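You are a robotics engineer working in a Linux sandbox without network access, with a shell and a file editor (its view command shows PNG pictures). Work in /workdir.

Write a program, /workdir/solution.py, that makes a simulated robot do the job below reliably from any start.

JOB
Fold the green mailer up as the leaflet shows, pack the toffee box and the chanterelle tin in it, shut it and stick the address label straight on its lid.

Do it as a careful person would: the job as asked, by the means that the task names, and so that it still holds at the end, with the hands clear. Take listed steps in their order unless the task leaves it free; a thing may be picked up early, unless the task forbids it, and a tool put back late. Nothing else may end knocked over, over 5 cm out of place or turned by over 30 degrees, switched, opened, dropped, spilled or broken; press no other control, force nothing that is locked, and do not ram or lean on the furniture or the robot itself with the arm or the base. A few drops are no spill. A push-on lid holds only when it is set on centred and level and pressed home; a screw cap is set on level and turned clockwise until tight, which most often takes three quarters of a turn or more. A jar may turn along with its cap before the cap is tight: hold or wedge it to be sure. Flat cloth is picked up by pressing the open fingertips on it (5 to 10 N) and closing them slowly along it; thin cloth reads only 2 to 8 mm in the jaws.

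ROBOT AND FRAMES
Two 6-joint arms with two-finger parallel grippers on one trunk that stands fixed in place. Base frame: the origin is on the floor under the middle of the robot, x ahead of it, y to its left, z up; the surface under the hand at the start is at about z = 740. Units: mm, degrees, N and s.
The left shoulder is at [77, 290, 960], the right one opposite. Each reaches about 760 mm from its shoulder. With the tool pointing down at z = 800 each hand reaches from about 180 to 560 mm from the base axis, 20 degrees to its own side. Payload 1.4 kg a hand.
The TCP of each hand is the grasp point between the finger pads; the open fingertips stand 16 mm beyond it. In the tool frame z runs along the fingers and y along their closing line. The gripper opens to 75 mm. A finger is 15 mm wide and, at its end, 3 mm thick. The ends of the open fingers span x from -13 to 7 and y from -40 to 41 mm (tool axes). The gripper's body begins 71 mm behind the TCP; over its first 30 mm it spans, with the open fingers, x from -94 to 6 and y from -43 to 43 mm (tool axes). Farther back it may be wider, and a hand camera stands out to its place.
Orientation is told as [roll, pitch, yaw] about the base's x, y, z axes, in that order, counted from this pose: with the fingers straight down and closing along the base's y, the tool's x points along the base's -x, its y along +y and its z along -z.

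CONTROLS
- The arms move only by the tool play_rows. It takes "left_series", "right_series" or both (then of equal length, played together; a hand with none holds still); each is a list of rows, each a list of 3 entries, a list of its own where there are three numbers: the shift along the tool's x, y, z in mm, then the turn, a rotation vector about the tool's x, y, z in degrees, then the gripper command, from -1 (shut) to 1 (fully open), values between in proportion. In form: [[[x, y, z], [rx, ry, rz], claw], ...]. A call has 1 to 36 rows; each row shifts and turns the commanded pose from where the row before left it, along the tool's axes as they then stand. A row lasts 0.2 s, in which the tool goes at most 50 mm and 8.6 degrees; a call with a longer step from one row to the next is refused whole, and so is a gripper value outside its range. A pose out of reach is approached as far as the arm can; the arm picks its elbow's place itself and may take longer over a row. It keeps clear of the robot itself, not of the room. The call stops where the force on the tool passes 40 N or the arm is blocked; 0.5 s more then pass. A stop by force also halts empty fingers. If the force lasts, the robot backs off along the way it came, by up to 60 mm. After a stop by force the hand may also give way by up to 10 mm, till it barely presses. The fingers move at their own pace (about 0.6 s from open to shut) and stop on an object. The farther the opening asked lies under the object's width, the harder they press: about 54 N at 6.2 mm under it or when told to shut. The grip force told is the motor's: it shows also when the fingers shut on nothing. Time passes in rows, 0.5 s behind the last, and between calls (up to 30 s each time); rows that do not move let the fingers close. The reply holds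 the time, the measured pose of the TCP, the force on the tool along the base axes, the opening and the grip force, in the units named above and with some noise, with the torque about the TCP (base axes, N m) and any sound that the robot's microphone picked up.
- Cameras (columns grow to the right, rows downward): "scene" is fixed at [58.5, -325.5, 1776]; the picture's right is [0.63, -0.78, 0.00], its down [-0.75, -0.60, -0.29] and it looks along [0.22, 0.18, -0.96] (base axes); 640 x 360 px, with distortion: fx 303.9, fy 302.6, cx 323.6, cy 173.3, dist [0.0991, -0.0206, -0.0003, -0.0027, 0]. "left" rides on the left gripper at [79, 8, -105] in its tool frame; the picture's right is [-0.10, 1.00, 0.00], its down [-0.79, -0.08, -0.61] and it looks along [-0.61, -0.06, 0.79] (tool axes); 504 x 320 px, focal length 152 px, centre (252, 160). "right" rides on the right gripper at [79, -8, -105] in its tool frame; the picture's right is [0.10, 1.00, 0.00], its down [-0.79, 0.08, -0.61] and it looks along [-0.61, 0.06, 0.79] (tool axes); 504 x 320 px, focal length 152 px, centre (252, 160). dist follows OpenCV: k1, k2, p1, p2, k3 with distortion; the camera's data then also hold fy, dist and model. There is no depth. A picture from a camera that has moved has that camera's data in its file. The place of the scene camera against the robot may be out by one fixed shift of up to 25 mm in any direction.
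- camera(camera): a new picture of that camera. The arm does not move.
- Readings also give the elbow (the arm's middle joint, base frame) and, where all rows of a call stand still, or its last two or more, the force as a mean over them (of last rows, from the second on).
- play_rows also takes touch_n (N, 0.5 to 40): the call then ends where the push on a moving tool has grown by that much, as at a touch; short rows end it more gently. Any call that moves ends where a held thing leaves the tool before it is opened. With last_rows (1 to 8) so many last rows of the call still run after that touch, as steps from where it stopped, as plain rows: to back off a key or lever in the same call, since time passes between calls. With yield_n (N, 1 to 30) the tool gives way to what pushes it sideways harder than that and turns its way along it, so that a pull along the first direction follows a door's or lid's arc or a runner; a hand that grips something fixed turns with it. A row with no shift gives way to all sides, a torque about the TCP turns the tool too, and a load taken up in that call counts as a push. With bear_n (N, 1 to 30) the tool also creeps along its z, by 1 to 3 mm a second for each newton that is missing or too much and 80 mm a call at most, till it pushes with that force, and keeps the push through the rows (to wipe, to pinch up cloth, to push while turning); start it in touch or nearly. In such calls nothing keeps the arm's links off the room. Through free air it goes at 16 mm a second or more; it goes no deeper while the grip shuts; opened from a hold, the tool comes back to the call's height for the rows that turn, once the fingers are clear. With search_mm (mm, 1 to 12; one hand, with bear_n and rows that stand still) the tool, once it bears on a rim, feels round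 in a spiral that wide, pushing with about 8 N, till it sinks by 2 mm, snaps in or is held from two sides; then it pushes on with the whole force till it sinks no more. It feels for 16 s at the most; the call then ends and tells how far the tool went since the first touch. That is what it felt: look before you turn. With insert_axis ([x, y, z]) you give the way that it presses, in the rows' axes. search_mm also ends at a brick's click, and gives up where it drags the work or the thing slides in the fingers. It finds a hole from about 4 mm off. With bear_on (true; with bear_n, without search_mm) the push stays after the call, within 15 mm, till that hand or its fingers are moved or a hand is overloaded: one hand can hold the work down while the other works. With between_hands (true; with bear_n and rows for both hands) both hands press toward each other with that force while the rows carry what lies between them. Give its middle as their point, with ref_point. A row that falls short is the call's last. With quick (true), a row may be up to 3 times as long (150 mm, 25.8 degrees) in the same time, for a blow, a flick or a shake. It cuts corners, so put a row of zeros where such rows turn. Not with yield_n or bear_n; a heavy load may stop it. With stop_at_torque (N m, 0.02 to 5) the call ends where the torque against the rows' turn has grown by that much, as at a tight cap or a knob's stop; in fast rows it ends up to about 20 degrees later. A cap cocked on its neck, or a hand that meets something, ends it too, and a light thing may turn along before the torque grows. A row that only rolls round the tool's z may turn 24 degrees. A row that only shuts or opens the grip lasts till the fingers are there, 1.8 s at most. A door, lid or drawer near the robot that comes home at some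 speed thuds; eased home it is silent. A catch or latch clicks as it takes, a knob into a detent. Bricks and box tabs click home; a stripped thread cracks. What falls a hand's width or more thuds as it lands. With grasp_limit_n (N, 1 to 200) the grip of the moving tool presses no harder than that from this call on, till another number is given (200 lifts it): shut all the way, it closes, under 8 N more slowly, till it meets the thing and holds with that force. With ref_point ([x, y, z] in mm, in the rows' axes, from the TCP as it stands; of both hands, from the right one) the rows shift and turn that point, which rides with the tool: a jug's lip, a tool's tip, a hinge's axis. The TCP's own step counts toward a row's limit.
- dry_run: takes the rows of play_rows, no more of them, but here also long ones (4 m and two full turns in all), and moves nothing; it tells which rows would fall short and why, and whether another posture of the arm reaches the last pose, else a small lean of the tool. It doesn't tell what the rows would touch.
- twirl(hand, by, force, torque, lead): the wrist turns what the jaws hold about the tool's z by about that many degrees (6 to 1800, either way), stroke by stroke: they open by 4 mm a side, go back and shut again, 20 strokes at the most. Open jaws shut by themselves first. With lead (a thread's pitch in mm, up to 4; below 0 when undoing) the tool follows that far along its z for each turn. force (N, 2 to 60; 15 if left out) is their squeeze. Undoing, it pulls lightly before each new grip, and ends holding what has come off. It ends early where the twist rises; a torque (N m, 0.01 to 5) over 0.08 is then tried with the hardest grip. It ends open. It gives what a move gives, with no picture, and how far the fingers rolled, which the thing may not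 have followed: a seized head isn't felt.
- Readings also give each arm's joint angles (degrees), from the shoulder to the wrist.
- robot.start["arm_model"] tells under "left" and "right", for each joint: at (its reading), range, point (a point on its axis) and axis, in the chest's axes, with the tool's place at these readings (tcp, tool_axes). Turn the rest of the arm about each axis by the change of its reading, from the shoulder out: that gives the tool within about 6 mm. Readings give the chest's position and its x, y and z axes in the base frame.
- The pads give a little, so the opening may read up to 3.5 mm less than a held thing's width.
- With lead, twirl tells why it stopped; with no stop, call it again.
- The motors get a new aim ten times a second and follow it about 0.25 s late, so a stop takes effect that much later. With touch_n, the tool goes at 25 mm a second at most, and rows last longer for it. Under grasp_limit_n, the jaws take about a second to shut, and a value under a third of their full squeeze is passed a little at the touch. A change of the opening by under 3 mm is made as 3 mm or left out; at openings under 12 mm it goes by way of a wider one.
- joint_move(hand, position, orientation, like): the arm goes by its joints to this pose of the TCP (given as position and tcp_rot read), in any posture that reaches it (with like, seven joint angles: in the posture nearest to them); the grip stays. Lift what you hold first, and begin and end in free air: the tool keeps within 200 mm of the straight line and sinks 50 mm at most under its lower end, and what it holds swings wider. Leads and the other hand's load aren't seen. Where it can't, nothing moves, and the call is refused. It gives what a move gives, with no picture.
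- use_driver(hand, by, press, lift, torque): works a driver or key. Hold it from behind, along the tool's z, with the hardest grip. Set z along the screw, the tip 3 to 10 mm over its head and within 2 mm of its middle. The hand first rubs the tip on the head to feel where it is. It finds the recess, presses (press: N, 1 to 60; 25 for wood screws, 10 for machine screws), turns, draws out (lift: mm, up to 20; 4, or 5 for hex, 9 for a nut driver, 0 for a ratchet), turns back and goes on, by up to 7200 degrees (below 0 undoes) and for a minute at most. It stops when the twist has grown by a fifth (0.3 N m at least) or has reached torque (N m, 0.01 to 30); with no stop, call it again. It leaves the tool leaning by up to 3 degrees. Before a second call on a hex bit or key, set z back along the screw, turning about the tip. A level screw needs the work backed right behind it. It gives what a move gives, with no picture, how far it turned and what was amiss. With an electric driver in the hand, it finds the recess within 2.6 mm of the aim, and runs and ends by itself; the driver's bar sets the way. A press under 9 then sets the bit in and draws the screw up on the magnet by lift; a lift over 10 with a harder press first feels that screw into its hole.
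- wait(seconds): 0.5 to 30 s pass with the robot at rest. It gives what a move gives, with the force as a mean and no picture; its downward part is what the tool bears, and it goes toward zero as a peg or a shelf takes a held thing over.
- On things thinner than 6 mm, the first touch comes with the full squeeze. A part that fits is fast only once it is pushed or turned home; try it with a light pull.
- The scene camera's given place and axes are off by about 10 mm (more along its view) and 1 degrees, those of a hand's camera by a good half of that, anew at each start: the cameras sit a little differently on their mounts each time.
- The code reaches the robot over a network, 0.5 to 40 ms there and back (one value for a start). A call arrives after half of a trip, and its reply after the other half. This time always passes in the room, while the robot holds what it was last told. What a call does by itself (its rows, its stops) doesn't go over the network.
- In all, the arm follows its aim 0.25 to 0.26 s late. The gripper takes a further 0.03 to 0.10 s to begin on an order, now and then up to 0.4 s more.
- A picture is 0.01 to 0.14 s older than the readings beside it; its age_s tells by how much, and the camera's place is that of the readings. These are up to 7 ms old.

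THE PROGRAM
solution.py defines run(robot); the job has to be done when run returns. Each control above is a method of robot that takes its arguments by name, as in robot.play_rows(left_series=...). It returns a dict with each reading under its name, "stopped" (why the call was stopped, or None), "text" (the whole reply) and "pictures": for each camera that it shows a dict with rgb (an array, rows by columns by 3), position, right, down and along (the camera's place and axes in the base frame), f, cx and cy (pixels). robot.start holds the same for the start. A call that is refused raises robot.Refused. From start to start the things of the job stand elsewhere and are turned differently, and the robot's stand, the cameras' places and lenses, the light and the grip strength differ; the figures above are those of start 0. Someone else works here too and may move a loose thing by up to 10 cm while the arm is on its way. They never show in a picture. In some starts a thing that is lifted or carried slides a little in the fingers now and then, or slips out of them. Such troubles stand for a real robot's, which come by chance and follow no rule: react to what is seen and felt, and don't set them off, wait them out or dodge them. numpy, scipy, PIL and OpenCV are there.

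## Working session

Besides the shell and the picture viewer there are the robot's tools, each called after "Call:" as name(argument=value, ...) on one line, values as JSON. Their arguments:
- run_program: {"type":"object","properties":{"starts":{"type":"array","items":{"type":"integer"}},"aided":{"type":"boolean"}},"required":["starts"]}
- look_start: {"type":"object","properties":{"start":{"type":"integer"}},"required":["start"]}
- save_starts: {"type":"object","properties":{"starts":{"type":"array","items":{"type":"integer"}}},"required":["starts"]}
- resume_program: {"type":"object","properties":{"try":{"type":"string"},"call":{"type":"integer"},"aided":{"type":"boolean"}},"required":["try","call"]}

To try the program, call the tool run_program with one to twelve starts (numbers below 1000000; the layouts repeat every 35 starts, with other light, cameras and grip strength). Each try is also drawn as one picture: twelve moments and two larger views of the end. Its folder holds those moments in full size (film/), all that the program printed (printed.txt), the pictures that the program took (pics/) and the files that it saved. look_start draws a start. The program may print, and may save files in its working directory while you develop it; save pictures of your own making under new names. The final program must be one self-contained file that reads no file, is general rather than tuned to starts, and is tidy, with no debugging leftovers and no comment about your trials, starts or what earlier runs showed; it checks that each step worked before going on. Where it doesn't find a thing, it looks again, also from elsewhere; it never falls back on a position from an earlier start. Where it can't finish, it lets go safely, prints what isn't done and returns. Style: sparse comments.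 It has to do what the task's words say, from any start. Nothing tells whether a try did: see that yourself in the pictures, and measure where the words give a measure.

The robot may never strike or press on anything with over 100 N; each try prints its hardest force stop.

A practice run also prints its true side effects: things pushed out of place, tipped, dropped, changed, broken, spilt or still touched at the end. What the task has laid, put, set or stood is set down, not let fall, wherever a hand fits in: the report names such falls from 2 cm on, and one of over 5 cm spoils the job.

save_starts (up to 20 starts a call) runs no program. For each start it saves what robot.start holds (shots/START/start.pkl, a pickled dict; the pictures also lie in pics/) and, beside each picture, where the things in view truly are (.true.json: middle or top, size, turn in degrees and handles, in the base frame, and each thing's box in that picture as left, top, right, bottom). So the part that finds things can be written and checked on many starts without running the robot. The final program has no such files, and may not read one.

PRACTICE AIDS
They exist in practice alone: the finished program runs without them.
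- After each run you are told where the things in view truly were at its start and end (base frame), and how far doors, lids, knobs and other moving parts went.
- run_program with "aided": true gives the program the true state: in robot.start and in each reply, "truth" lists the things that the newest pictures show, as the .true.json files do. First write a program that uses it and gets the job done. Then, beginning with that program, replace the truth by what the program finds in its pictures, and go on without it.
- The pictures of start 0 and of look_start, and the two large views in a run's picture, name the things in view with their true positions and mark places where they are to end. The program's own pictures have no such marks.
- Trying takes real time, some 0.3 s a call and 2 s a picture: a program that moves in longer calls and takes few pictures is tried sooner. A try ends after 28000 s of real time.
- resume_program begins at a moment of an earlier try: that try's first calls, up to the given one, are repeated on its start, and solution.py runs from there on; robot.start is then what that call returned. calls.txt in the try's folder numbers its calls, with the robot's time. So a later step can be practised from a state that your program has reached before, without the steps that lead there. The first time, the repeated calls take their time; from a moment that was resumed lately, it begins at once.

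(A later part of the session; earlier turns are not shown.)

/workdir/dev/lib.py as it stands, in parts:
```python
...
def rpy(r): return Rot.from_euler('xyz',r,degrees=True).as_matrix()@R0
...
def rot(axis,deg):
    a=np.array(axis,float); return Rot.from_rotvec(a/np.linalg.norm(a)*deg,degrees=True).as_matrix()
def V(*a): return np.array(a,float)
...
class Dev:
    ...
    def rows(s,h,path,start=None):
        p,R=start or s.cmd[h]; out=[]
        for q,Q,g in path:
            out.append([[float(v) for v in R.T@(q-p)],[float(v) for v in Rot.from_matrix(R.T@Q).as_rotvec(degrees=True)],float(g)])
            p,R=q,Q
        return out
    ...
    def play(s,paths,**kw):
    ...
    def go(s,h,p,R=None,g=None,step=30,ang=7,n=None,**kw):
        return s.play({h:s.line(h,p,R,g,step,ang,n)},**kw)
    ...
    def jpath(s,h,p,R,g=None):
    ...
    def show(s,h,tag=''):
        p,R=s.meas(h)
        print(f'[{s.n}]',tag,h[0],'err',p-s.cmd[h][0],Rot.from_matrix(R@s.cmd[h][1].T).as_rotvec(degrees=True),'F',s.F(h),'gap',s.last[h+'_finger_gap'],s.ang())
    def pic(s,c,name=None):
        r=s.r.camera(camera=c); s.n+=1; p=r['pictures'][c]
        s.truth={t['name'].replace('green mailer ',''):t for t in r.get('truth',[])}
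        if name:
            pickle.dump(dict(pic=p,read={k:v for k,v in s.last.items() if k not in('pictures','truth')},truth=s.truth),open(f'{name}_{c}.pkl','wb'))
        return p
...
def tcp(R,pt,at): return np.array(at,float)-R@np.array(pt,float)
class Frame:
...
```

```bash
cd /workdir; cat dev/kin.py; cat dev/view.py; cat /tmp/tab.py; python3 /tmp/tab.py
```

```text
import numpy as np
from scipy.spatial.transform import Rotation as Rot
def _rod(a,t):
    K=np.array([[0,-a[2],a[1]],[a[2],0,-a[0]],[-a[1],a[0],0]]); return np.eye(3)+np.sin(t)*K+(1-np.cos(t))*K@K
class Kin:
    def __init__(s,start,h):
        m=start['arm_model'][h]; c=np.array(start['chest position']); idx=[0,1,3,4,5,6]
        s.q0=np.radians(np.array(m['at'])[idx]); s.lim=np.radians(np.array(m['range'])[idx])
        s.P=np.array(m['point'])[idx]+c; s.A=np.array(m['axis'])[idx]; s.A/=np.linalg.norm(s.A,axis=1)[:,None]
        s.p=np.array(m['tcp'])+c; s.R=Rot.from_matrix(np.array(m['tool_axes']).T).as_matrix()
    def fk(s,q,full=False):
        R=np.eye(3);t=np.zeros(3);P=[];A=[]
        for i in range(6):
            P.append(R@s.P[i]+t);A.append(R@s.A[i])
            Ri=_rod(s.A[i],q[i]-s.q0[i]); t=R@(s.P[i]-Ri@s.P[i])+t; R=R@Ri
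        p=R@s.p+t
        return (p,R@s.R,np.array(P),np.array(A)) if full else (p,R@s.R)
    def ik(s,p,R,q=None):
        q=s.q0.copy() if q is None else q.copy()
        for _ in range(60):
            pp,RR,P,A=s.fk(q,True)
            e=np.r_[(p-pp)/200,Rot.from_matrix(R@RR.T).as_rotvec()]
            if np.linalg.norm(e)<1e-4: break
            J=np.r_[np.cross(A,pp-P).T/200,A.T]
            dq=np.linalg.solve(J.T@J+1e-3*np.eye(6),J.T@e); q=q+dq*min(1,0.4/np.abs(dq).max())
        ok=np.linalg.norm(e)<2e-3
        mg=np.degrees(np.minimum(q-s.lim[:,0],s.lim[:,1]-q))
        return q,(mg.min() if ok else -999),int(mg.argmin())+1
import sys,glob,cv2,numpy as np,pickle
# usage: view.py run scale cols item... ; item = file prefix in pics/ or pkl name, optional @x0,y0,x1,y1
run=sys.argv[1]
d=sorted(glob.glob('/workdir/runs/*'))[-1] if run=='last' else glob.glob(f'/workdir/runs/{int(run):03d}_*')[0]
sc=float(sys.argv[2]);cols=int(sys.argv[3]);ims=[]
for it in sys.argv[4:]:
    crop=None
    if '@' in it: it,c=it.split('@');crop=[int(v) for v in c.split(',')]
    fs=sorted(glob.glob(f'{d}/{it}.pkl'),key=lambda f:__import__('os').path.getmtime(f)) or sorted(glob.glob(f'{d}/pics/{it}.png')) or sorted(glob.glob(f'{d}/{it}.png'))
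    for f in fs:
        im=pickle.load(open(f,'rb'))['pic']['rgb'][:,:,::-1] if f.endswith('pkl') else cv2.imread(f)
        if crop: im=im[crop[1]:crop[3],crop[0]:crop[2]]
        im=cv2.resize(im,None,fx=sc,fy=sc,interpolation=cv2.INTER_CUBIC if sc>1 else cv2.INTER_AREA)
        cv2.putText(im,f.split('/')[-1][:-4],(3,14),0,0.5,(0,255,255),1); ims.append(im)
H=max(i.shape[0] for i in ims);W=max(i.shape[1] for i in ims)
out=np.zeros((H*((len(ims)+cols-1)//cols),W*cols,3),np.uint8)
for k,i in enumerate(ims): out[k//cols*H:k//cols*H+i.shape[0],k%cols*W:k%cols*W+i.shape[1]]=i
cv2.imwrite('/tmp/a.png',out);print(d,len(ims),out.shape)
import pickle,json,glob,numpy as np,os
for st in sorted(int(x) for x in os.listdir('shots')):
    T={}
    for f in glob.glob(f'shots/{st}/pics/*.true.json'):
        for t in json.load(open(f))['things']: T[t['name']]=t
    s=pickle.load(open(f'shots/{st}/start.pkl','rb'))
    def g(n):
        t=T.get(n)
        return f"{str([int(v) for v in t['centre']]):17s}{t['yaw']:5.0f} {str([int(v) for v in t['size']]):14s}" if t else '-'*37
    m=T['green mailer']; b=T.get('green mailer back wall')
    ld=np.degrees(np.arctan2(b['centre'][1]-m['centre'][1],b['centre'][0]-m['centre'][0])) if b else np.nan
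    print(f'{st:2d}',g('green mailer'),f'lid{ld:5.0f}',g('toffee box'),g('chanterelle tin'),g('address label'),[int(v) for v in s['pictures']['scene']['position']],int(s['pictures']['scene']['f']),s['pictures']['left']['f'],int(s['chest position'][2]))
 0 [315, -50, 741]    -88 [186, 113, 3]  lid    2 [475, 174, 749]   -153 [110, 45, 18]  [362, 327, 749]      1 [90, 52, 18]   [268, -418, 815]  -113 [76, 114, 0]   [58, -325, 1776] 303 151.7 959
 1 [400, 17, 741]      14 [186, 113, 3]  lid  104 [461, 317, 749]    -91 [110, 45, 18]  [305, 362, 749]   -100 [90, 52, 18]   [240, -363, 815]  -107 [76, 114, 0]   [-529, -881, 2031] 493 151.7 960
 2 [548, -29, 741]    120 [186, 113, 3]  lid -150 [450, 341, 749]    -72 [110, 45, 18]  [338, 261, 749]   -165 [90, 52, 18]   [485, -396, 815]   -53 [76, 114, 0]   [229, -1068, 1532] 493 151.7 959
 3 [444, -81, 741]    -67 [186, 113, 3]  lid   23 [459, 329, 749]     -9 [110, 45, 18]  [511, 172, 749]   -112 [90, 52, 18]   [464, -414, 815]   -82 [76, 114, 0]   [79, -1312, 1891] 493 151.7 960
 4 [455, 11, 741]    -105 [186, 113, 3]  lid  nan [608, 248, 749]   -173 [110, 45, 18]  [395, 333, 749]    -52 [90, 52, 18]   [598, -357, 815]   -74 [76, 114, 0]   [245, 714, 1924] 458 151.7 960
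 5 [397, 9, 741]     -145 [186, 113, 3]  lid  -54 [573, 321, 749]     46 [110, 45, 18]  [404, 250, 749]   -150 [90, 52, 18]   [403, -365, 815]  -118 [76, 114, 0]   [295, 641, 1458] 404 151.7 960
 6 [507, 142, 741]   -164 [186, 113, 3]  lid  -74 [558, 404, 749]   -133 [110, 45, 18]  [369, 421, 749]   -119 [90, 52, 18]   [399, -291, 815]   -70 [76, 114, 0]   [192, -563, 1518] 350 151.7 960
 7 [465, -100, 741]   -86 [186, 113, 3]  lid    4 [620, 238, 749]    -25 [110, 45, 18]  [416, 262, 749]   -162 [90, 52, 18]   [392, -425, 815]  -105 [76, 114, 0]   [-119, 729, 1675] 493 151.7 960
 8 [393, 36, 741]    -130 [186, 113, 3]  lid  nan [516, 339, 749]    170 [110, 45, 18]  [362, 292, 749]    -56 [90, 52, 18]   [452, -413, 815]  -103 [76, 114, 0]   [341, -707, 1530] 409 151.7 960
 9 [406, 167, 741]    -58 [186, 113, 3]  lid   32 [448, 443, 749]   -116 [110, 45, 18]  [265, 455, 749]   -108 [90, 52, 18]   [361, -348, 815]   -53 [76, 114, 0]   [7, 897, 1854] 467 151.7 959
10 [448, 16, 741]    -179 [186, 113, 3]  lid  -90 [595, 214, 749]    -37 [110, 45, 18]  [458, 313, 749]    -46 [90, 52, 18]   [569, -438, 815]   -77 [76, 114, 0]   [271, 693, 1374] 362 151.7 960
11 [368, -53, 741]   -170 [186, 113, 3]  lid  -79 [458, 122, 749]   -166 [110, 45, 18]  [310, 124, 749]   -162 [90, 52, 18]   [299, -443, 815]  -107 [76, 114, 0]   [190, 644, 1797] 493 151.7 960
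12 [516, 137, 741]    165 [186, 113, 3]  lid -105 [545, 323, 749]   -148 [110, 45, 18]  [365, 365, 749]     71 [90, 52, 18]   [533, -354, 815]   -76 [76, 114, 0]   [441, 824, 1361] 377 151.7 960
13 [358, -89, 741]    -75 [186, 113, 3]  lid   15 [435, 302, 749]    -33 [110, 45, 18]  [321, 255, 749]     86 [90, 52, 18]   [394, -426, 815]   -70 [76, 114, 0]   [157, 664, 1355] 493 151.7 960
14 [463, 39, 741]     -13 [186, 113, 3]  lid   77 [394, 369, 749]     76 [110, 45, 18]  [461, 522, 749]    149 [90, 52, 18]   [345, -230, 815]   -74 [76, 114, 0]   [212, 1038, 1802] 493 151.7 960
15 [386, 220, 741]     42 [186, 113, 3]  lid  132 [600, 389, 749]    117 [110, 45, 18]  [447, 499, 749]    -53 [90, 52, 18]   [372, -274, 815]   -96 [76, 114, 0]   [91, 1129, 1574] 493 151.7 959
16 [571, 8, 741]       84 [186, 113, 3]  lid  174 [544, 350, 749]     96 [110, 45, 18]  [412, 383, 749]    139 [90, 52, 18]   [437, -359, 815]  -123 [76, 114, 0]   [378, -785, 1391] 392 151.7 960
17 [432, -74, 741]    118 [186, 113, 3]  lid -151 [501, 246, 749]     99 [110, 45, 18]  [377, 292, 749]     -5 [90, 52, 18]   [404, -374, 815]   -83 [76, 114, 0]   [233, -781, 1352] 480 151.7 960
18 [512, 132, 741]     62 [186, 113, 3]  lid  153 [685, 481, 749]    -49 [110, 45, 18]  [531, 426, 749]     10 [90, 52, 18]   [614, -210, 815]   -65 [76, 114, 0]   [-572, 1454, 2230] 493 151.7 960
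19 [389, 52, 741]    -116 [186, 113, 3]  lid  nan [443, 344, 749]    -28 [110, 45, 18]  [292, 285, 749]     68 [90, 52, 18]   [361, -477, 815]   -60 [76, 114, 0]   [17, -794, 1368] 402 151.7 960
20 [407, -102, 741]     0 [186, 113, 3]  lid   89 [441, 236, 749]    -38 [110, 45, 18]  [316, 350, 749]     84 [90, 52, 18]   [399, -331, 815]   -88 [76, 114, 0]   [235, -746, 1359] 493 151.7 960
21 [396, 48, 741]      93 [186, 113, 3]  lid -177 [487, 345, 749]    156 [110, 45, 18]  [318, 368, 749]     52 [90, 52, 18]   [234, -234, 815]   -96 [76, 114, 0]   [328, -690, 1412] 475 151.7 960
22 [460, -41, 742]    -87 [186, 113, 3]  lid  nan [387, 278, 749]    112 [110, 45, 18]  [277, 209, 749]     48 [90, 52, 18]   [337, -423, 815]   -93 [76, 114, 0]   [335, 508, 1592] 405 151.7 960
23 [393, -118, 741]  -104 [186, 113, 3]  lid  -13 [485, 296, 749]    -80 [110, 45, 18]  [368, 184, 749]     90 [90, 52, 18]   [516, -381, 815]  -119 [76, 114, 0]   [-113, 1096, 1905] 493 151.7 960
24 [354, -96, 741]    -92 [186, 113, 3]  lid   -2 [631, 183, 749]     -8 [110, 45, 18]  [513, 121, 749]     71 [90, 52, 18]   [553, -372, 815]   -72 [76, 114, 0]   [160, -569, 1574] 438 151.7 959
25 [322, 131, 741]   -158 [186, 113, 3]  lid  -68 [463, 336, 749]    -64 [110, 45, 18]  [288, 382, 749]    -25 [90, 52, 18]   [314, -314, 815]  -106 [76, 114, 0]   [171, 805, 1372] 491 151.7 960
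26 [401, 37, 741]    -155 [186, 113, 3]  lid  -65 [376, 330, 749]    -50 [110, 45, 18]  [258, 207, 749]     10 [90, 52, 18]   [405, -388, 815]   -52 [76, 114, 0]   [-584, -1604, 1990] 493 151.7 959
27 [511, 55, 741]      41 [186, 113, 3]  lid  132 [280, 425, 749]    -58 [110, 45, 18]  [380, 470, 749]    103 [90, 52, 18]   [398, -362, 815]  -126 [76, 114, 0]   [-90, 919, 1784] 493 151.7 960
28 [390, -7, 741]     -85 [186, 113, 3]  lid  nan [438, 402, 749]    180 [110, 45, 18]  [559, 314, 749]     11 [90, 52, 18]   [548, -293, 815]   -81 [76, 114, 0]   [394, -700, 1311] 419 151.7 959
29 [415, 198, 741]   -130 [186, 113, 3]  lid  nan [543, 460, 749]     -8 [110, 45, 18]  [374, 446, 749]   -122 [90, 52, 18]   [376, -217, 815]   -92 [76, 114, 0]   [-232, 1387, 1720] 493 151.7 960
30 [368, -82, 741]    -97 [186, 113, 3]  lid  nan [546, 130, 749]    142 [110, 45, 18]  [299, 189, 749]     34 [90, 52, 18]   [309, -405, 815]  -121 [76, 114, 0]   [72, -834, 1349] 477 151.7 960
31 [401, 155, 741]   -105 [186, 113, 3]  lid  -15 [585, 331, 749]   -172 [110, 45, 18]  [565, 503, 749]   -173 [90, 52, 18]   [538, -251, 815]   -90 [76, 114, 0]   [57, -1086, 1953] 493 151.7 960
32 [478, 23, 741]      19 [186, 113, 3]  lid  109 [619, 305, 749]    179 [110, 45, 18]  [460, 387, 749]     93 [90, 52, 18]   [372, -348, 815]  -111 [76, 114, 0]   [294, -685, 1526] 365 151.7 960
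33 [416, -94, 741]    -79 [186, 113, 3]  lid   11 [608, 235, 749]     98 [110, 45, 18]  [373, 217, 749]     54 [90, 52, 18]   [550, -446, 815]   -69 [76, 114, 0]   [347, -707, 1555] 354 151.7 960
34 [423, 106, 741]    -74 [186, 113, 3]  lid  nan [672, 307, 749]   -172 [110, 45, 18]  [517, 452, 749]    -31 [90, 52, 18]   [597, -203, 815]  -117 [76, 114, 0]   [295, 1029, 1689] 493 151.7 959
35 [315, -50, 741]    -88 [186, 113, 3]  lid    2 [475, 174, 749]   -153 [110, 45, 18]  [362, 327, 749]      1 [90, 52, 18]   [268, -418, 815]  -113 [76, 114, 0]   [302, -848, 1429] 474 151.7 960
36 [400, 17, 741]      14 [186, 113, 3]  lid  104 [461, 317, 749]    -91 [110, 45, 18]  [305, 362, 749]   -100 [90, 52, 18]   [240, -363, 815]  -107 [76, 114, 0]   [-202, 1638, 2215] 493 151.7 960
37 [548, -29, 741]    120 [186, 113, 3]  lid -150 [450, 341, 749]    -72 [110, 45, 18]  [338, 261, 749]   -165 [90, 52, 18]   [485, -396, 815]   -53 [76, 114, 0]   [108, -971, 1628] 493 151.7 960
70 [315, -50, 741]    -88 [186, 113, 3]  lid  nan [475, 174, 749]   -153 [110, 45, 18]  [362, 327, 749]      1 [90, 52, 18]   [268, -418, 815]  -113 [76, 114, 0]   [294, -634, 1661] 370 151.7 960
71 [400, 17, 741]      14 [186, 113, 3]  lid  104 [461, 317, 749]    -91 [110, 45, 18]  [305, 362, 749]   -100 [90, 52, 18]   [240, -363, 815]  -107 [76, 114, 0]   [159, 712, 1454] 386 151.7 959
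```

View /workdir/start0/pics/000_scene.png

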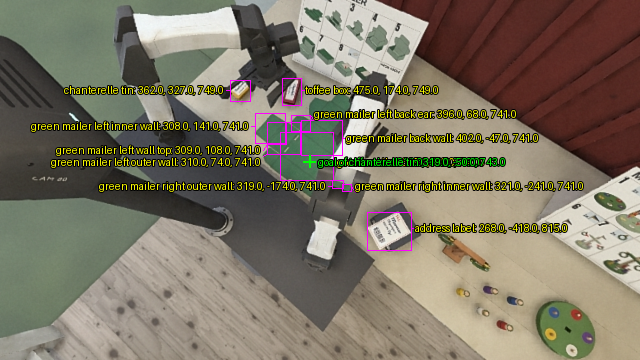

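```bash
cd /workdir; ls pics start0 start0/pics runs/019_start10 runs/019_start10/pics; python3 - <<E
import json
for t in json.load(open('shots/10/pics/'+[f for f in __import__('os').listdir('shots/10/pics') if 'scene' in f and 'true' in f][0]))['things']:
    print({k:v for k,v in t.items() if k not in('box',)})
E
python3 dev/view.py 19 1.5 2 'a_left' 'b_left' 'b_scene'
```

```text
pics:

runs/019_start10:
a_left.pkl
b_left.pkl
b_scene.pkl
calls.txt
film
film.png
log.pk
pics
printed.txt
solution.py

runs/019_start10/pics:
000_left.json
000_left.png
000_right.json
000_right.png
000_scene.json
000_scene.png
004_left.json
004_left.png
015_left.json
015_left.png
016_scene.json
016_scene.png

start0:
pics

start0/pics:
000_left.json
000_left.png
000_right.json
000_right.png
000_scene.json
000_scene.png
{'name': 'green mailer', 'centre': [448.0, 16.0, 741.0], 'size': [186.0, 113.0, 3.0], 'yaw': -179.0, 'tilt': 0, 'foot_top_z': [740.0, 743.0]}
{'name': 'toffee box', 'centre': [595.0, 214.0, 749.0], 'size': [110.0, 45.0, 18.0], 'yaw': -37.0, 'tilt': 0, 'foot_top_z': [740.0, 758.0]}
{'name': 'green mailer inside', 'top': [448.0, 12.0, 743.0], 'size': [142.0, 86.0], 'yaw': -179.0}
{'name': 'chanterelle tin', 'centre': [458.0, 313.0, 749.0], 'size': [90.0, 52.0, 18.0], 'yaw': -46.0, 'tilt': 0, 'foot_top_z': [740.0, 758.0]}
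{'name': 'address label', 'centre': [569.0, -438.0, 815.0], 'size': [76.0, 114.0, 0.0], 'yaw': -77.0, 'tilt': 0, 'foot_top_z': [814.0, 816.0]}
{'name': 'green mailer right back ear', 'centre': [334.0, -70.0, 741.0], 'handles': [[314.0, -67.0, 741.0]], 'moves': 'turns', 'axis': [-0.01, 1.0, 0.0], 'pivot': [359.0, -72.0, 741.0], 'now': 0.0, 'shut_open': [90.0, 0.0]}
{'name': 'green mailer right lid wing', 'centre': [345.0, -158.0, 741.0], 'handles': [[324.0, -169.0, 741.0]], 'moves': 'turns', 'axis': [-0.01, 1.0, 0.0], 'pivot': [367.0, -155.0, 741.0], 'now': 0.0, 'shut_open': [90.0, 0.0]}
{'name': 'green mailer right outer wall', 'centre': [324.0, 15.0, 741.0], 'moves': 'turns', 'axis': [-0.01, 1.0, 0.0], 'pivot': [354.0, 15.0, 741.0], 'now': -0.0, 'shut_open': [90.0, 0.0]}
{'name': 'green mailer right wall top', 'centre': [290.0, 15.0, 741.0], 'moves': 'turns', 'axis': [-0.01, 1.0, 0.0], 'pivot': [293.0, 15.0, 741.0], 'now': -0.0, 'shut_open': [90.0, 0.0]}
{'name': 'green mailer right inner wall', 'centre': [256.0, 14.0, 741.0], 'handles': [[234.0, 14.0, 741.0]], 'moves': 'turns', 'axis': [-0.01, 1.0, 0.0], 'pivot': [286.0, 15.0, 741.0], 'now': -0.0, 'shut_open': [90.0, 0.0]}
{'name': 'green mailer back wall', 'centre': [448.0, -71.0, 741.0], 'moves': 'turns', 'axis': [-1.0, -0.01, 0.0], 'pivot': [448.0, -40.0, 741.0], 'now': -0.0, 'shut_open': [90.0, 0.0]}
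{'name': 'green mailer lid', 'centre': [449.0, -156.0, 741.0], 'moves': 'turns', 'axis': [-1.0, -0.01, 0.0], 'pivot': [449.0, -101.0, 741.0], 'now': -0.0, 'shut_open': [90.0, 0.0]}
{'name': 'green mailer right front ear', 'centre': [332.0, 101.0, 741.0], 'handles': [[312.0, 97.0, 741.0]], 'moves': 'turns', 'axis': [-0.01, 1.0, 0.0], 'pivot': [357.0, 103.0, 741.0], 'now': -0.0, 'shut_open': [90.0, 0.0]}
{'name': 'green mailer tuck flap', 'centre': [450.0, -238.0, 741.0], 'handles': [[450.0, -257.0, 741.0]], 'moves': 'turns', 'axis': [-1.0, -0.01, 0.0], 'pivot': [450.0, -211.0, 741.0], 'now': -0.0, 'shut_open': [90.0, 0.0]}
{'name': 'green mailer front wall', 'centre': [447.0, 103.0, 741.0], 'moves': 'turns', 'axis': [1.0, 0.01, 0.0], 'pivot': [447.0, 73.0, 741.0], 'now': 0.0, 'shut_open': [90.0, 0.0]}
{'name': 'green mailer left lid wing', 'centre': [554.0, -156.0, 741.0], 'handles': [[575.0, -167.0, 741.0]], 'moves': 'turns', 'axis': [0.01, -1.0, 0.0], 'pivot': [531.0, -153.0, 741.0], 'now': 0.0, 'shut_open': [90.0, 0.0]}
/workdir/runs/019_start10 3 (1080, 1920, 3)
```

View /tmp/a.png

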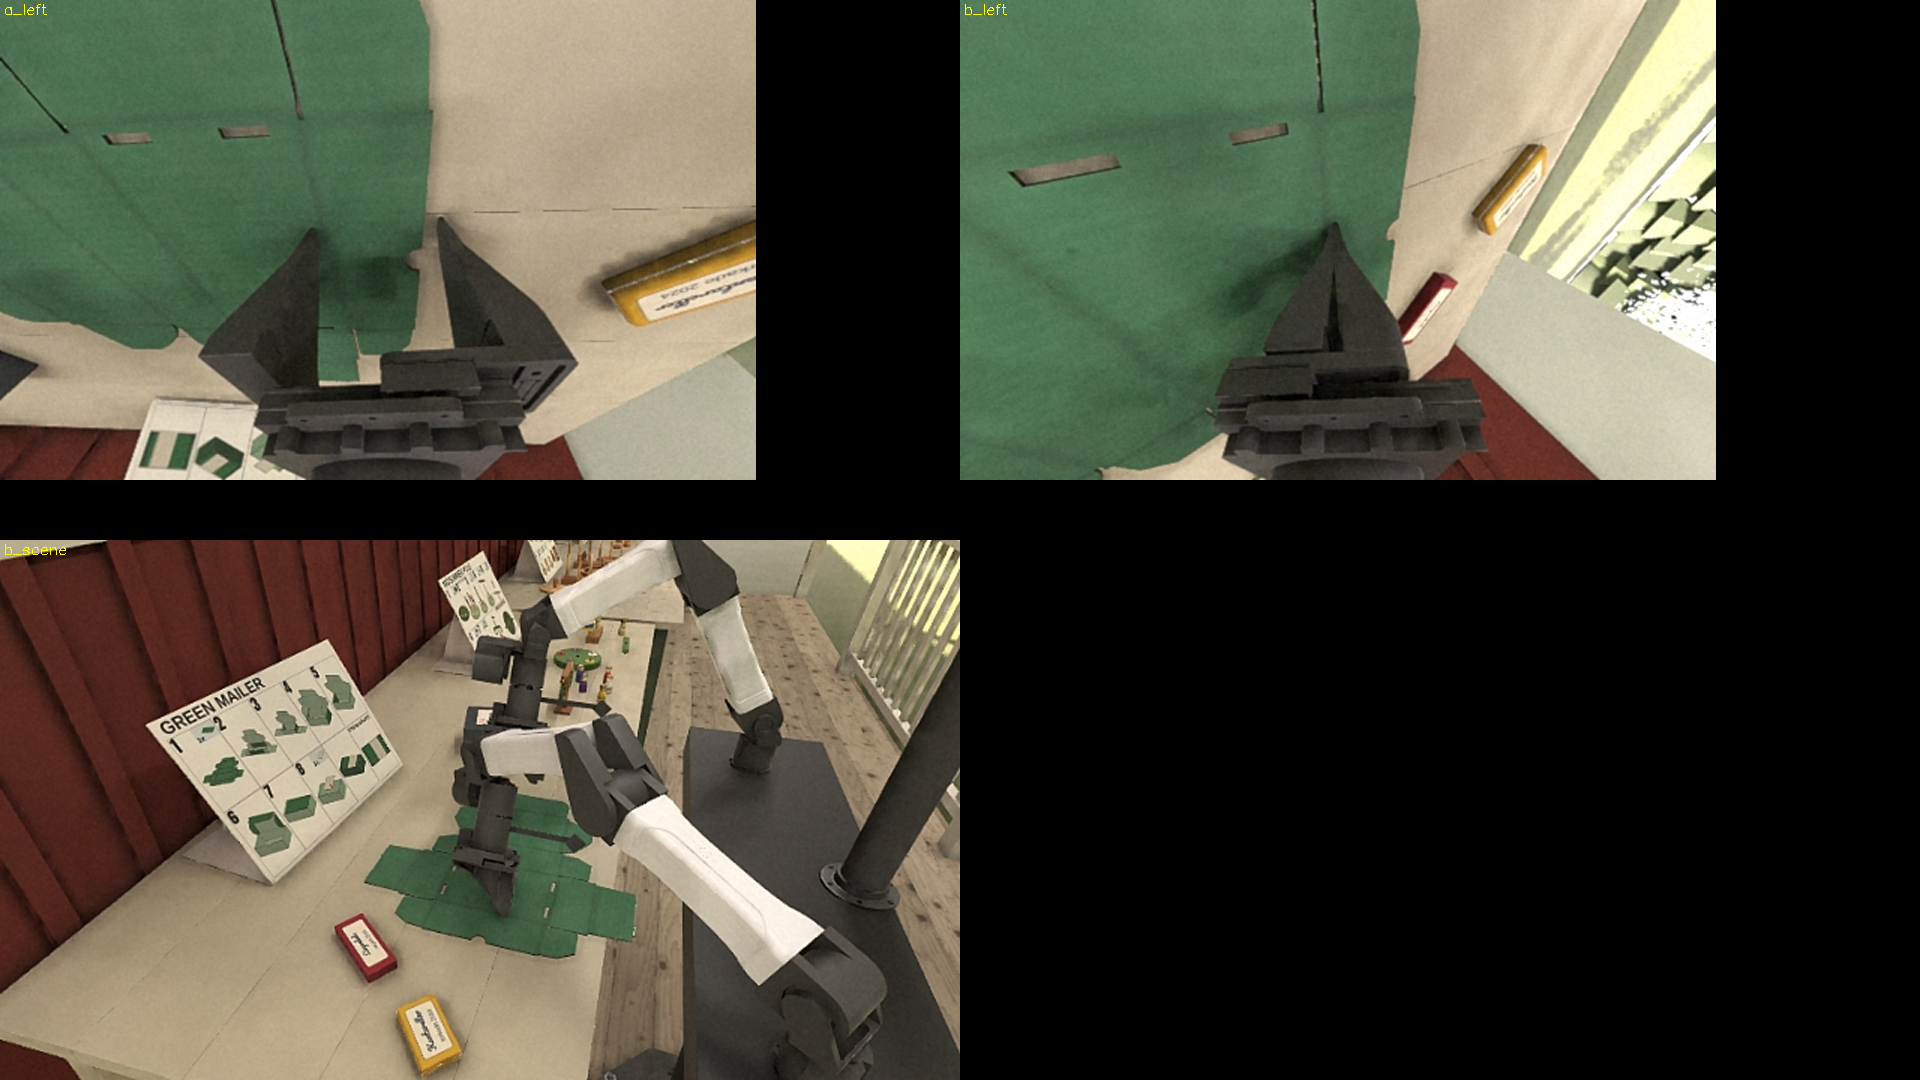

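```bash
cd /workdir; cat > solution.py <<'E'
exec(open('/workdir/dev/lib.py').read())
def run(robot):
    d=Dev(robot); M=Frame((448,16),-179.4); h='left'; k='right'
    O=lambda a: M.R@rot([0,1,0],-a)@rpy([0,0,90])   # a>0: tip leads toward the lid
    tip=V(1.5,0,16)
    P=lambda x,z,a,u=-25:(tcp(O(a),tip,M.P(x,u,z)),O(a),-1)
    H=lambda z:(tcp(O(0),tip,M.P(30,-25,z)),O(0),-1)
    d.play({h:d.jpath(h,*P(-135,40,0)),k:d.jpath(k,*H(40))})
    d.go(k,*H(8));d.go(k,*H(-9),n=4); d.show(k)
    d.go(h,*P(-128,-1,0),step=15); d.show(h)
    N=20
    d.go(h,*P(-119.5+N,-1,0),step=6); d.show(h)
    for th in (3,6,10,15,20,30,40):
        t=np.radians(th)
        d.go(h,*P(-58.5-61*np.cos(t)+N,61*np.sin(t),0),n=3); d.show(h,th)
    d.pic(h,'b');d.pic('scene','b')
    d.go(h,*P(-150,40,0)); d.show(h,'off')
    robot.wait(seconds=5); d.go(h,*P(-150,40,0)); d.show(h,'off')
E
```

```text
(no output)
```

Call:
run_program(starts=[10], aided=true)

```text
start 10: the program crashed; ended at 7 s after 5 calls; force stops 0; side effects: parcel is still touched; parcel front is still touched; picture: runs/020_start10/film.png
truly, at the start (base frame, mm): green mailer middle [448.0, 16.0, 741.0], turned -179.0 degrees; toffee box middle [595.0, 214.0, 749.0], turned -37.0 degrees; green mailer inside top [448.0, 12.0, 743.0], turned -179.0 degrees; chanterelle tin middle [458.0, 313.0, 749.0], turned -46.0 degrees; address label middle [569.0, -438.0, 815.0], turned -77.0 degrees; green mailer right back ear middle [334.0, -70.0, 741.0], turned to 0.0 degrees (shut 90.0, open 0.0); green mailer right lid wing middle [345.0, -158.0, 741.0], turned to 0.0 degrees (shut 90.0, open 0.0); green mailer right outer wall middle [324.0, 15.0, 741.0], turned to -0.0 degrees (shut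 90.0, open 0.0); green mailer right wall top middle [290.0, 15.0, 741.0], turned to -0.0 degrees (shut 90.0, open 0.0); green mailer right inner wall middle [256.0, 14.0, 741.0], turned to -0.0 degrees (shut 90.0, open 0.0); green mailer back wall middle [448.0, -71.0, 741.0], turned to -0.0 degrees (shut 90.0, open 0.0); green mailer lid middle [449.0, -156.0, 741.0], turned to -0.0 degrees (shut 90.0, open 0.0); green mailer right front ear middle [332.0, 101.0, 741.0], turned to -0.0 degrees (shut 90.0, open 0.0); green mailer tuck flap middle [450.0, -238.0, 741.0], turned to -0.0 degrees (shut 90.0, open 0.0); green mailer front wall middle [447.0, 103.0, 741.0], turned to 0.0 degrees (shut 90.0, open 0.0); green mailer left lid wing middle [554.0, -156.0, 741.0], turned to 0.0 degrees (shut 90.0, open 0.0)
truly, at the end (base frame, mm): green mailer middle [448.0, 16.0, 741.0], turned -179.0 degrees; toffee box middle [595.0, 214.0, 749.0], turned -37.0 degrees; green mailer inside top [448.0, 12.0, 743.0], turned -179.0 degrees; chanterelle tin middle [458.0, 313.0, 749.0], turned -46.0 degrees; address label middle [569.0, -438.0, 815.0], turned -77.0 degrees; green mailer front wall middle [447.0, 103.0, 741.0], turned to -0.0 degrees (shut 90.0, open 0.0); green mailer back wall middle [448.0, -71.0, 741.0], turned to 0.0 degrees (shut 90.0, open 0.0); green mailer right front ear middle [332.0, 101.0, 741.0], turned to 0.0 degrees (shut 90.0, open 0.0); green mailer right back ear middle [334.0, -70.0, 741.0], turned to 0.0 degrees (shut 90.0, open 0.0); green mailer right outer wall middle [324.0, 15.0, 741.0], turned to 0.0 degrees (shut 90.0, open 0.0); green mailer right wall top middle [290.0, 15.0, 742.0], turned to -0.0 degrees (shut 90.0, open 0.0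); green mailer lid middle [449.0, -156.0, 742.0], turned to -0.0 degrees (shut 90.0, open 0.0); green mailer left front ear middle [562.0, 103.0, 742.0], turned to -0.0 degrees (shut 90.0, open 0.0); green mailer left back ear middle [563.0, -68.0, 741.0], turned to 0.0 degrees (shut 90.0, open 0.0); green mailer left outer wall middle [572.0, 18.0, 742.0], turned to 0.0 degrees (shut 90.0, open 0.0); green mailer right lid wing middle [345.0, -158.0, 742.0], turned to 0.0 degrees (shut 90.0, open 0.0)
truly, parts that move: green mailer right back ear turns from 90 (shut) to 0 (open) degrees: 0 at the start, 0 to 0 on the way, 0 at the end; green mailer right lid wing turns from 90 (shut) to 0 (open) degrees: 0 at the start, 0 to 0 on the way, 0 at the end; green mailer right outer wall turns from 90 (shut) to 0 (open) degrees: -0 at the start, -0 to -0 on the way, 0 at the end; green mailer right wall top turns from 90 (shut) to 0 (open) degrees: -0 at the start, -0 to -0 on the way, -0 at the end; green mailer right inner wall turns from 90 (shut) to 0 (open) degrees: -0 at the start, -0 to -0 on the way, -0 at the end; green mailer back wall turns from 90 (shut) to 0 (open) degrees: -0 at the start, -0 to -0 on the way, 0 at the end; green mailer lid turns from 90 (shut) to 0 (open) degrees: -0 at the start, -0 to -0 on the way, -0 at the end; green mailer right front ear turns from 90 (shut) to 0 (open) degrees: -0 at the start, -0 to -0 on the way, 0 at the end
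[3]  r err [-0.7  0.7 11.4] [ 0.1  0.  -0.2] F [ 6.2  2.5 17.8] gap 0.0 M[448, 16, 741] -179 t0 
[4]  l err [-0.8  0.9  0.7] [ 0.3 -0.1  0. ] F [-0.1  1.6  4.1] gap 0.0 M[448, 16, 741] -179 t0 
  > 5 ['left hand out of reach, approached as far as the arm can: row 5 (row 5: the arm would meet the other arm; short by 6.0 mm and 0.0 degrees)']
Traceback (most recent call last):
  File "solution.py", line 12, in run
    d.go(h,*P(-119.5+N,-1,0),step=6); d.show(h)
    ~~~~^^^^^^^^^^^^^^^^^^^^^^^^^^^^
  File "<string>", line 50, in go
  File "<string>", line 46, in play
RuntimeError: short
```

```bash
cd /workdir; cat > solution.py <<'E'
exec(open('/workdir/dev/lib.py').read())
def run(robot):
    d=Dev(robot)
    for sep in (200,140,120,60):
        t=time.time()
        L=[(V(420,200,800),rpy([0,0,0]),-1),(V(420,sep/2,800),rpy([0,0,0]),-1)]
        R=[(V(420,-200,800),rpy([0,0,0]),-1),(V(420,-sep/2,800),rpy([0,0,0]),-1)]
        r=robot.dry_run(left_series=d.rows('left',L),right_series=d.rows('right',R))
        print(sep,time.time()-t,{k:v for k,v in r.items() if k not in('pictures','truth')})
E
```

```text
(no output)
```

Call:
run_program(starts=[19])

```text
start 19: the program ran to its end; ended at 0 s after 4 calls; force stops 0; side effects: none; picture: runs/021_start19/film.png
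truly, at the start (base frame, mm): green mailer middle [389.0, 52.0, 741.0], turned -116.0 degrees; toffee box middle [443.0, 344.0, 749.0], turned -28.0 degrees; green mailer inside top [392.0, 51.0, 743.0], turned -116.0 degrees; chanterelle tin middle [292.0, 285.0, 749.0], turned 68.0 degrees; address label middle [361.0, -477.0, 815.0], turned -60.0 degrees; green mailer right inner wall middle [304.0, -119.0, 741.0], turned to 0.0 degrees (shut 90.0, open 0.0); green mailer left front ear middle [363.0, 193.0, 741.0], turned to -0.0 degrees (shut 90.0, open 0.0); green mailer right wall top middle [319.0, -89.0, 741.0], turned to 0.0 degrees (shut 90.0, open 0.0); green mailer right outer wall middle [334.0, -59.0, 741.0], turned to -0.0 degrees (shut 90.0, open 0.0); green mailer right back ear middle [415.0, -89.0, 741.0], turned to 0.0 degrees (shut 90.0, open 0.0); green mailer front wall middle [311.0, 91.0, 741.0], turned to 0.0 degrees (shut 90.0, open 0.0); green mailer left outer wall middle [444.0, 164.0, 741.0], turned to -0.0 degrees (shut 90.0, open 0.0); green mailer left wall top middle [459.0, 194.0, 741.0], turned to 0.0 degrees (shut 90.0, open 0.0); green mailer right front ear middle [261.0, -12.0, 741.0], turned to -0.0 degrees (shut 90.0, open 0.0); green mailer left inner wall middle [474.0, 224.0, 741.0], turned to 0.0 degrees (shut 90.0, open 0.0); green mailer right lid wing middle [498.0, -118.0, 741.0], turned to 0.0 degrees (shut 90.0, open 0.0)
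truly, at the end (base frame, mm): green mailer middle [389.0, 52.0, 741.0], turned -116.0 degrees; toffee box middle [443.0, 344.0, 749.0], turned -28.0 degrees; green mailer inside top [392.0, 51.0, 743.0], turned -116.0 degrees; chanterelle tin middle [292.0, 285.0, 749.0], turned 68.0 degrees; address label middle [361.0, -477.0, 815.0], turned -60.0 degrees; green mailer right inner wall middle [304.0, -119.0, 741.0], turned to 0.0 degrees (shut 90.0, open 0.0); green mailer left front ear middle [363.0, 193.0, 741.0], turned to -0.0 degrees (shut 90.0, open 0.0); green mailer right wall top middle [319.0, -89.0, 741.0], turned to 0.0 degrees (shut 90.0, open 0.0); green mailer right outer wall middle [334.0, -59.0, 741.0], turned to -0.0 degrees (shut 90.0, open 0.0); green mailer right back ear middle [415.0, -89.0, 741.0], turned to 0.0 degrees (shut 90.0, open 0.0); green mailer front wall middle [311.0, 91.0, 741.0], turned to 0.0 degrees (shut 90.0, open 0.0); green mailer left outer wall middle [444.0, 164.0, 741.0], turned to -0.0 degrees (shut 90.0, open 0.0); green mailer left wall top middle [459.0, 194.0, 741.0], turned to 0.0 degrees (shut 90.0, open 0.0); green mailer right front ear middle [261.0, -12.0, 741.0], turned to -0.0 degrees (shut 90.0, open 0.0); green mailer left inner wall middle [474.0, 224.0, 741.0], turned to 0.0 degrees (shut 90.0, open 0.0); green mailer right lid wing middle [498.0, -118.0, 741.0], turned to 0.0 degrees (shut 90.0, open 0.0)
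truly, parts that move: green mailer right inner wall turns from 90 (shut) to 0 (open) degrees: 0 at the start, 0 to 0 on the way, 0 at the end; green mailer left front ear turns from 90 (shut) to 0 (open) degrees: -0 at the start, -0 to -0 on the way, -0 at the end; green mailer right wall top turns from 90 (shut) to 0 (open) degrees: 0 at the start, 0 to 0 on the way, 0 at the end; green mailer right outer wall turns from 90 (shut) to 0 (open) degrees: -0 at the start, -0 to -0 on the way, -0 at the end; green mailer right back ear turns from 90 (shut) to 0 (open) degrees: 0 at the start, 0 to 0 on the way, 0 at the end; green mailer front wall turns from 90 (shut) to 0 (open) degrees: 0 at the start, 0 to 0 on the way, 0 at the end; green mailer left outer wall turns from 90 (shut) to 0 (open) degrees: -0 at the start, -0 to -0 on the way, -0 at the end; green mailer left wall top turns from 90 (shut) to 0 (open) degrees: 0 at the start, 0 to 0 on the way, 0 at the end
200 0.24250316619873047 {'stopped': None, 'text': 'every row is in reach', 'every row is in reach': ''}
140 0.21069622039794922 {'stopped': None, 'text': 'left hand would fall short: row 2 (row 2: the arm would meet the other arm; short by 4.0 mm and 0.0 degrees; another posture of the arm reaches the last pose)', 'left hand would fall short': 'row 2 (row 2: the arm would meet the other arm; short by 4.0 mm and 0.0 degrees; another posture of the arm reaches the last pose)'}
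120 0.24504518508911133 {'stopped': None, 'text': 'every row is in reach', 'every row is in reach': ''}
60 0.3046402931213379 {'stopped': None, 'text': 'left hand would fall short: row 2 (row 2: the arm would meet the other arm; short by 33.0 mm and 0.0 degrees; another posture of the arm reaches the last pose)\nright hand would fall short: row 2 (row 2: the arm would meet the other arm; short by 33.0 mm and 0.0 degrees; another posture of the arm reaches the last pose)', 'left hand would fall short': 'row 2 (row 2: the arm would meet the other arm; short by 33.0 mm and 0.0 degrees; another posture of the arm reaches the last pose)', 'right hand would fall short': 'row 2 (row 2: the arm would meet the other arm; short by 33.0 mm and 0.0 degrees; another posture of the arm reaches the last pose)'}
```

```bash
cd /workdir; sed -i 's/H=lambda z:(tcp(O(0),tip,M.P(30,-25,z)),O(0),-1)/H=lambda z:(tcp(O(-25),tip,M.P(35,-25,z)),O(-25),-1)/' solution.py 2>/dev/null
cat > solution.py <<'E'
exec(open('/workdir/dev/lib.py').read())
def run(robot):
    d=Dev(robot); M=Frame((448,16),-179.4); h='left'; k='right'
    O=lambda a: M.R@rot([0,1,0],-a)@rpy([0,0,90])   # a>0: tip leads toward the lid
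    tip=V(1.5,0,16)
    P=lambda x,z,a,u=-25:(tcp(O(a),tip,M.P(x,u,z)),O(a),-1)
    H=lambda z:(tcp(O(-25),tip,M.P(40,-25,z)),O(-25),-1)
    d.play({h:d.jpath(h,*P(-135,40,0)),k:d.jpath(k,*H(40))})
    d.go(k,*H(8));d.go(k,*H(-9),n=4); d.show(k)
    d.go(h,*P(-128,-1,0),step=15); d.show(h)
    N=20
    d.go(h,*P(-119.5+N,-1,0),step=6); d.show(h)
    for th in (3,6,10,15,20,30,40):
        t=np.radians(th)
        d.go(h,*P(-58.5-61*np.cos(t)+N,61*np.sin(t),0),n=3); d.show(h,th)
    d.pic(h,'b');d.pic('scene','b')
    d.go(h,*P(-150,40,0)); d.show(h,'off')
    robot.wait(seconds=5); d.go(h,*P(-150,40,0)); d.show(h,'off')
E
```

```text
(no output)
```

Call:
run_program(starts=[10], aided=true)

```text
start 10: the program ran to its end; ended at 23 s after 17 calls; force stops 0; side effects: parcel is still touched; picture: runs/022_start10/film.png
truly, at the start (base frame, mm): green mailer middle [448.0, 16.0, 741.0], turned -179.0 degrees; toffee box middle [595.0, 214.0, 749.0], turned -37.0 degrees; green mailer inside top [448.0, 12.0, 743.0], turned -179.0 degrees; chanterelle tin middle [458.0, 313.0, 749.0], turned -46.0 degrees; address label middle [569.0, -438.0, 815.0], turned -77.0 degrees; green mailer right back ear middle [334.0, -70.0, 741.0], turned to 0.0 degrees (shut 90.0, open 0.0); green mailer right lid wing middle [345.0, -158.0, 741.0], turned to 0.0 degrees (shut 90.0, open 0.0); green mailer right outer wall middle [324.0, 15.0, 741.0], turned to -0.0 degrees (shut 90.0, open 0.0); green mailer right wall top middle [290.0, 15.0, 741.0], turned to -0.0 degrees (shut 90.0, open 0.0); green mailer right inner wall middle [256.0, 14.0, 741.0], turned to -0.0 degrees (shut 90.0, open 0.0); green mailer back wall middle [448.0, -71.0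, 741.0], turned to -0.0 degrees (shut 90.0, open 0.0); green mailer lid middle [449.0, -156.0, 741.0], turned to -0.0 degrees (shut 90.0, open 0.0); green mailer right front ear middle [332.0, 101.0, 741.0], turned to -0.0 degrees (shut 90.0, open 0.0); green mailer tuck flap middle [450.0, -238.0, 741.0], turned to -0.0 degrees (shut 90.0, open 0.0); green mailer front wall middle [447.0, 103.0, 741.0], turned to 0.0 degrees (shut 90.0, open 0.0); green mailer left lid wing middle [554.0, -156.0, 741.0], turned to 0.0 degrees (shut 90.0, open 0.0)
truly, at the end (base frame, mm): green mailer middle [447.0, 17.0, 741.0], turned -179.0 degrees; toffee box middle [595.0, 214.0, 749.0], turned -37.0 degrees; green mailer inside top [447.0, 13.0, 743.0], turned -179.0 degrees; chanterelle tin middle [458.0, 313.0, 749.0], turned -46.0 degrees; address label middle [569.0, -438.0, 815.0], turned -77.0 degrees; green mailer back wall middle [448.0, -70.0, 742.0], turned to 0.1 degrees (shut 90.0, open 0.0); green mailer front wall middle [447.0, 104.0, 742.0], turned to -0.0 degrees (shut 90.0, open 0.0); green mailer right back ear middle [333.0, -70.0, 742.0], turned to 0.0 degrees (shut 90.0, open 0.0); green mailer right outer wall middle [323.0, 16.0, 742.0], turned to 0.2 degrees (shut 90.0, open 0.0); green mailer right front ear middle [332.0, 102.0, 742.0], turned to 0.0 degrees (shut 90.0, open 0.0); green mailer lid middle [449.0, -155.0, 742.0], turned to -0.1 degrees (shut 90.0, open 0.0); green mailer left back ear middle [563.0, -67.0, 742.0], turned to 0.0 degrees (shut 90.0, open 0.0); green mailer right wall top middle [290.0, 16.0, 742.0], turned to -0.0 degrees (shut 90.0, open 0.0); green mailer right lid wing middle [345.0, -157.0, 742.0], turned to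 0.0 degrees (shut 90.0, open 0.0); green mailer left outer wall middle [571.0, 18.0, 742.0], turned to 0.1 degrees (shut 90.0, open 0.0); green mailer left front ear middle [561.0, 104.0, 742.0], turned to 0.0 degrees (shut 90.0, open 0.0)
truly, parts that move: green mailer right back ear turns from 90 (shut) to 0 (open) degrees: 0 at the start, 0 to 0 on the way, 0 at the end; green mailer right lid wing turns from 90 (shut) to 0 (open) degrees: 0 at the start, 0 to 0 on the way, 0 at the end; green mailer right outer wall turns from 90 (shut) to 0 (open) degrees: -0 at the start, -0 to 0.2 on the way, 0.2 at the end; green mailer right wall top turns from 90 (shut) to 0 (open) degrees: -0 at the start, -0 to -0 on the way, -0 at the end; green mailer right inner wall turns from 90 (shut) to 0 (open) degrees: -0 at the start, -0 to -0 on the way, -0 at the end; green mailer back wall turns from 90 (shut) to 0 (open) degrees: -0 at the start, -0 to 1.2 on the way, 0.1 at the end; green mailer lid turns from 90 (shut) to 0 (open) degrees: -0 at the start, -0.1 to -0 on the way, -0.1 at the end; green mailer right front ear turns from 90 (shut) to 0 (open) degrees: -0 at the start, -0 to -0 on the way, 0 at the end
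[3]  r err [-1.5  1.6 12.4] [ 1.3  1.1 -0. ] F [-1.7 -9.3 19.1] gap 0.0 M[448, 16, 741] -179 t0 
[4]  l err [-0.4  1.   0.6] [ 0.3 -0.2 -0.1] F [-1.1  1.1  4.3] gap 0.0 M[448, 17, 741] -179 t0 
[5]  l err [-2.  17.1  1. ] [ 3.9  0.3 -1.2] F [-3.1  7.9  4.1] gap 0.0 M[448, 17, 741] -179 t0 
[6] 3 l err [-1.4 17.3 -2.5] [ 4.   0.2 -1.2] F [ 2.2  5.9 -0.7] gap 0.0 M[448, 17, 741] -179 t0 
[7] 6 l err [-1.5 17.2 -2. ] [ 4.2  0.3 -1.3] F [ 0.9  6.1 -1.5] gap 0.0 M[448, 17, 741] -179 t0 fw=3
[8] 10 l err [-1.2 17.1 -2.1] [ 4.4  0.1 -1.3] F [ 1.5  6.2 -2.5] gap 0.0 M[448, 17, 742] -179 t0 fw=7
[9] 15 l err [-1.3 18.  -2.3] [ 4.4  0.1 -1.3] F [ 2.6  4.1 -2.5] gap 0.0 M[447, 17, 743] -179 t1 bw=1 fw=8
[10] 20 l err [-0.7  3.2 -1.1] [ 0.8  0.4 -0.3] F [ 0.6 -0.2 -1.5] gap 0.0 M[447, 17, 741] -179 t0 
[11] 30 l err [ 1.3  2.4 -2.2] [0.5 0.  0. ] F [-0.3  1.3 -1.5] gap 0.0 M[447, 17, 741] -179 t0 
[12] 40 l err [ 0.9  0.9 -2.7] [ 0.5  0.  -0.1] F [ 0.   0.3 -1.9] gap 0.0 M[447, 17, 741] -179 t0 
[15] off l err [-0.7  1.7 -2.8] [0.5 0.  0.2] F [ 4.5 -1.1 -0.7] gap 0.0 M[447, 17, 741] -179 t0 
[16] off l err [-0.9  1.7 -2.8] [0.5 0.1 0.2] F [ 2.  -0.1 -0.9] gap 0.0 M[447, 17, 741] -179 t0
```

```bash
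cd /workdir; cat > solution.py <<'E'
exec(open('/workdir/dev/lib.py').read())
def run(robot):
    d=Dev(robot); M=Frame((448,16),-179.4); h='left'; k='right'
    O=lambda a: M.R@rot([0,1,0],-a)@rpy([0,0,90])   # a>0: tip leads toward the lid
    tip=V(1.5,0,16)
    P=lambda x,z,a,u=-25:(tcp(O(a),tip,M.P(x,u,z)),O(a),-1)
    H=lambda z,x=-5:(tcp(O(-42),tip,M.P(x,-25,z)),O(-42),-1)
    d.play({h:d.jpath(h,*P(-135,40,0)),k:d.jpath(k,*H(40))})
    d.go(k,*H(8));d.go(k,*H(-12),n=4); d.show(k)
    d.go(h,*P(-128,-1,0),step=15); d.show(h)
    N=32;a=4
    d.go(h,*P(-119.5+10,-1,0),step=6); d.show(h)
    d.go(h,*P(-119.5+N,-1,a),step=6); d.show(h); d.show(k)
    for th in (5,8,11,15,20,25,30,40):
        t=np.radians(th)
        d.go(h,*P(-58.5-61*np.cos(t)+N,61*np.sin(t),a),n=2); d.show(h,th)
    d.pic(h,'b');d.pic('scene','b')
    d.go(h,*P(-150,40,0)); d.show(h,'off')
    robot.wait(seconds=5); d.go(h,*P(-150,40,0)); d.show(h,'off')
E
```

```text
(no output)
```

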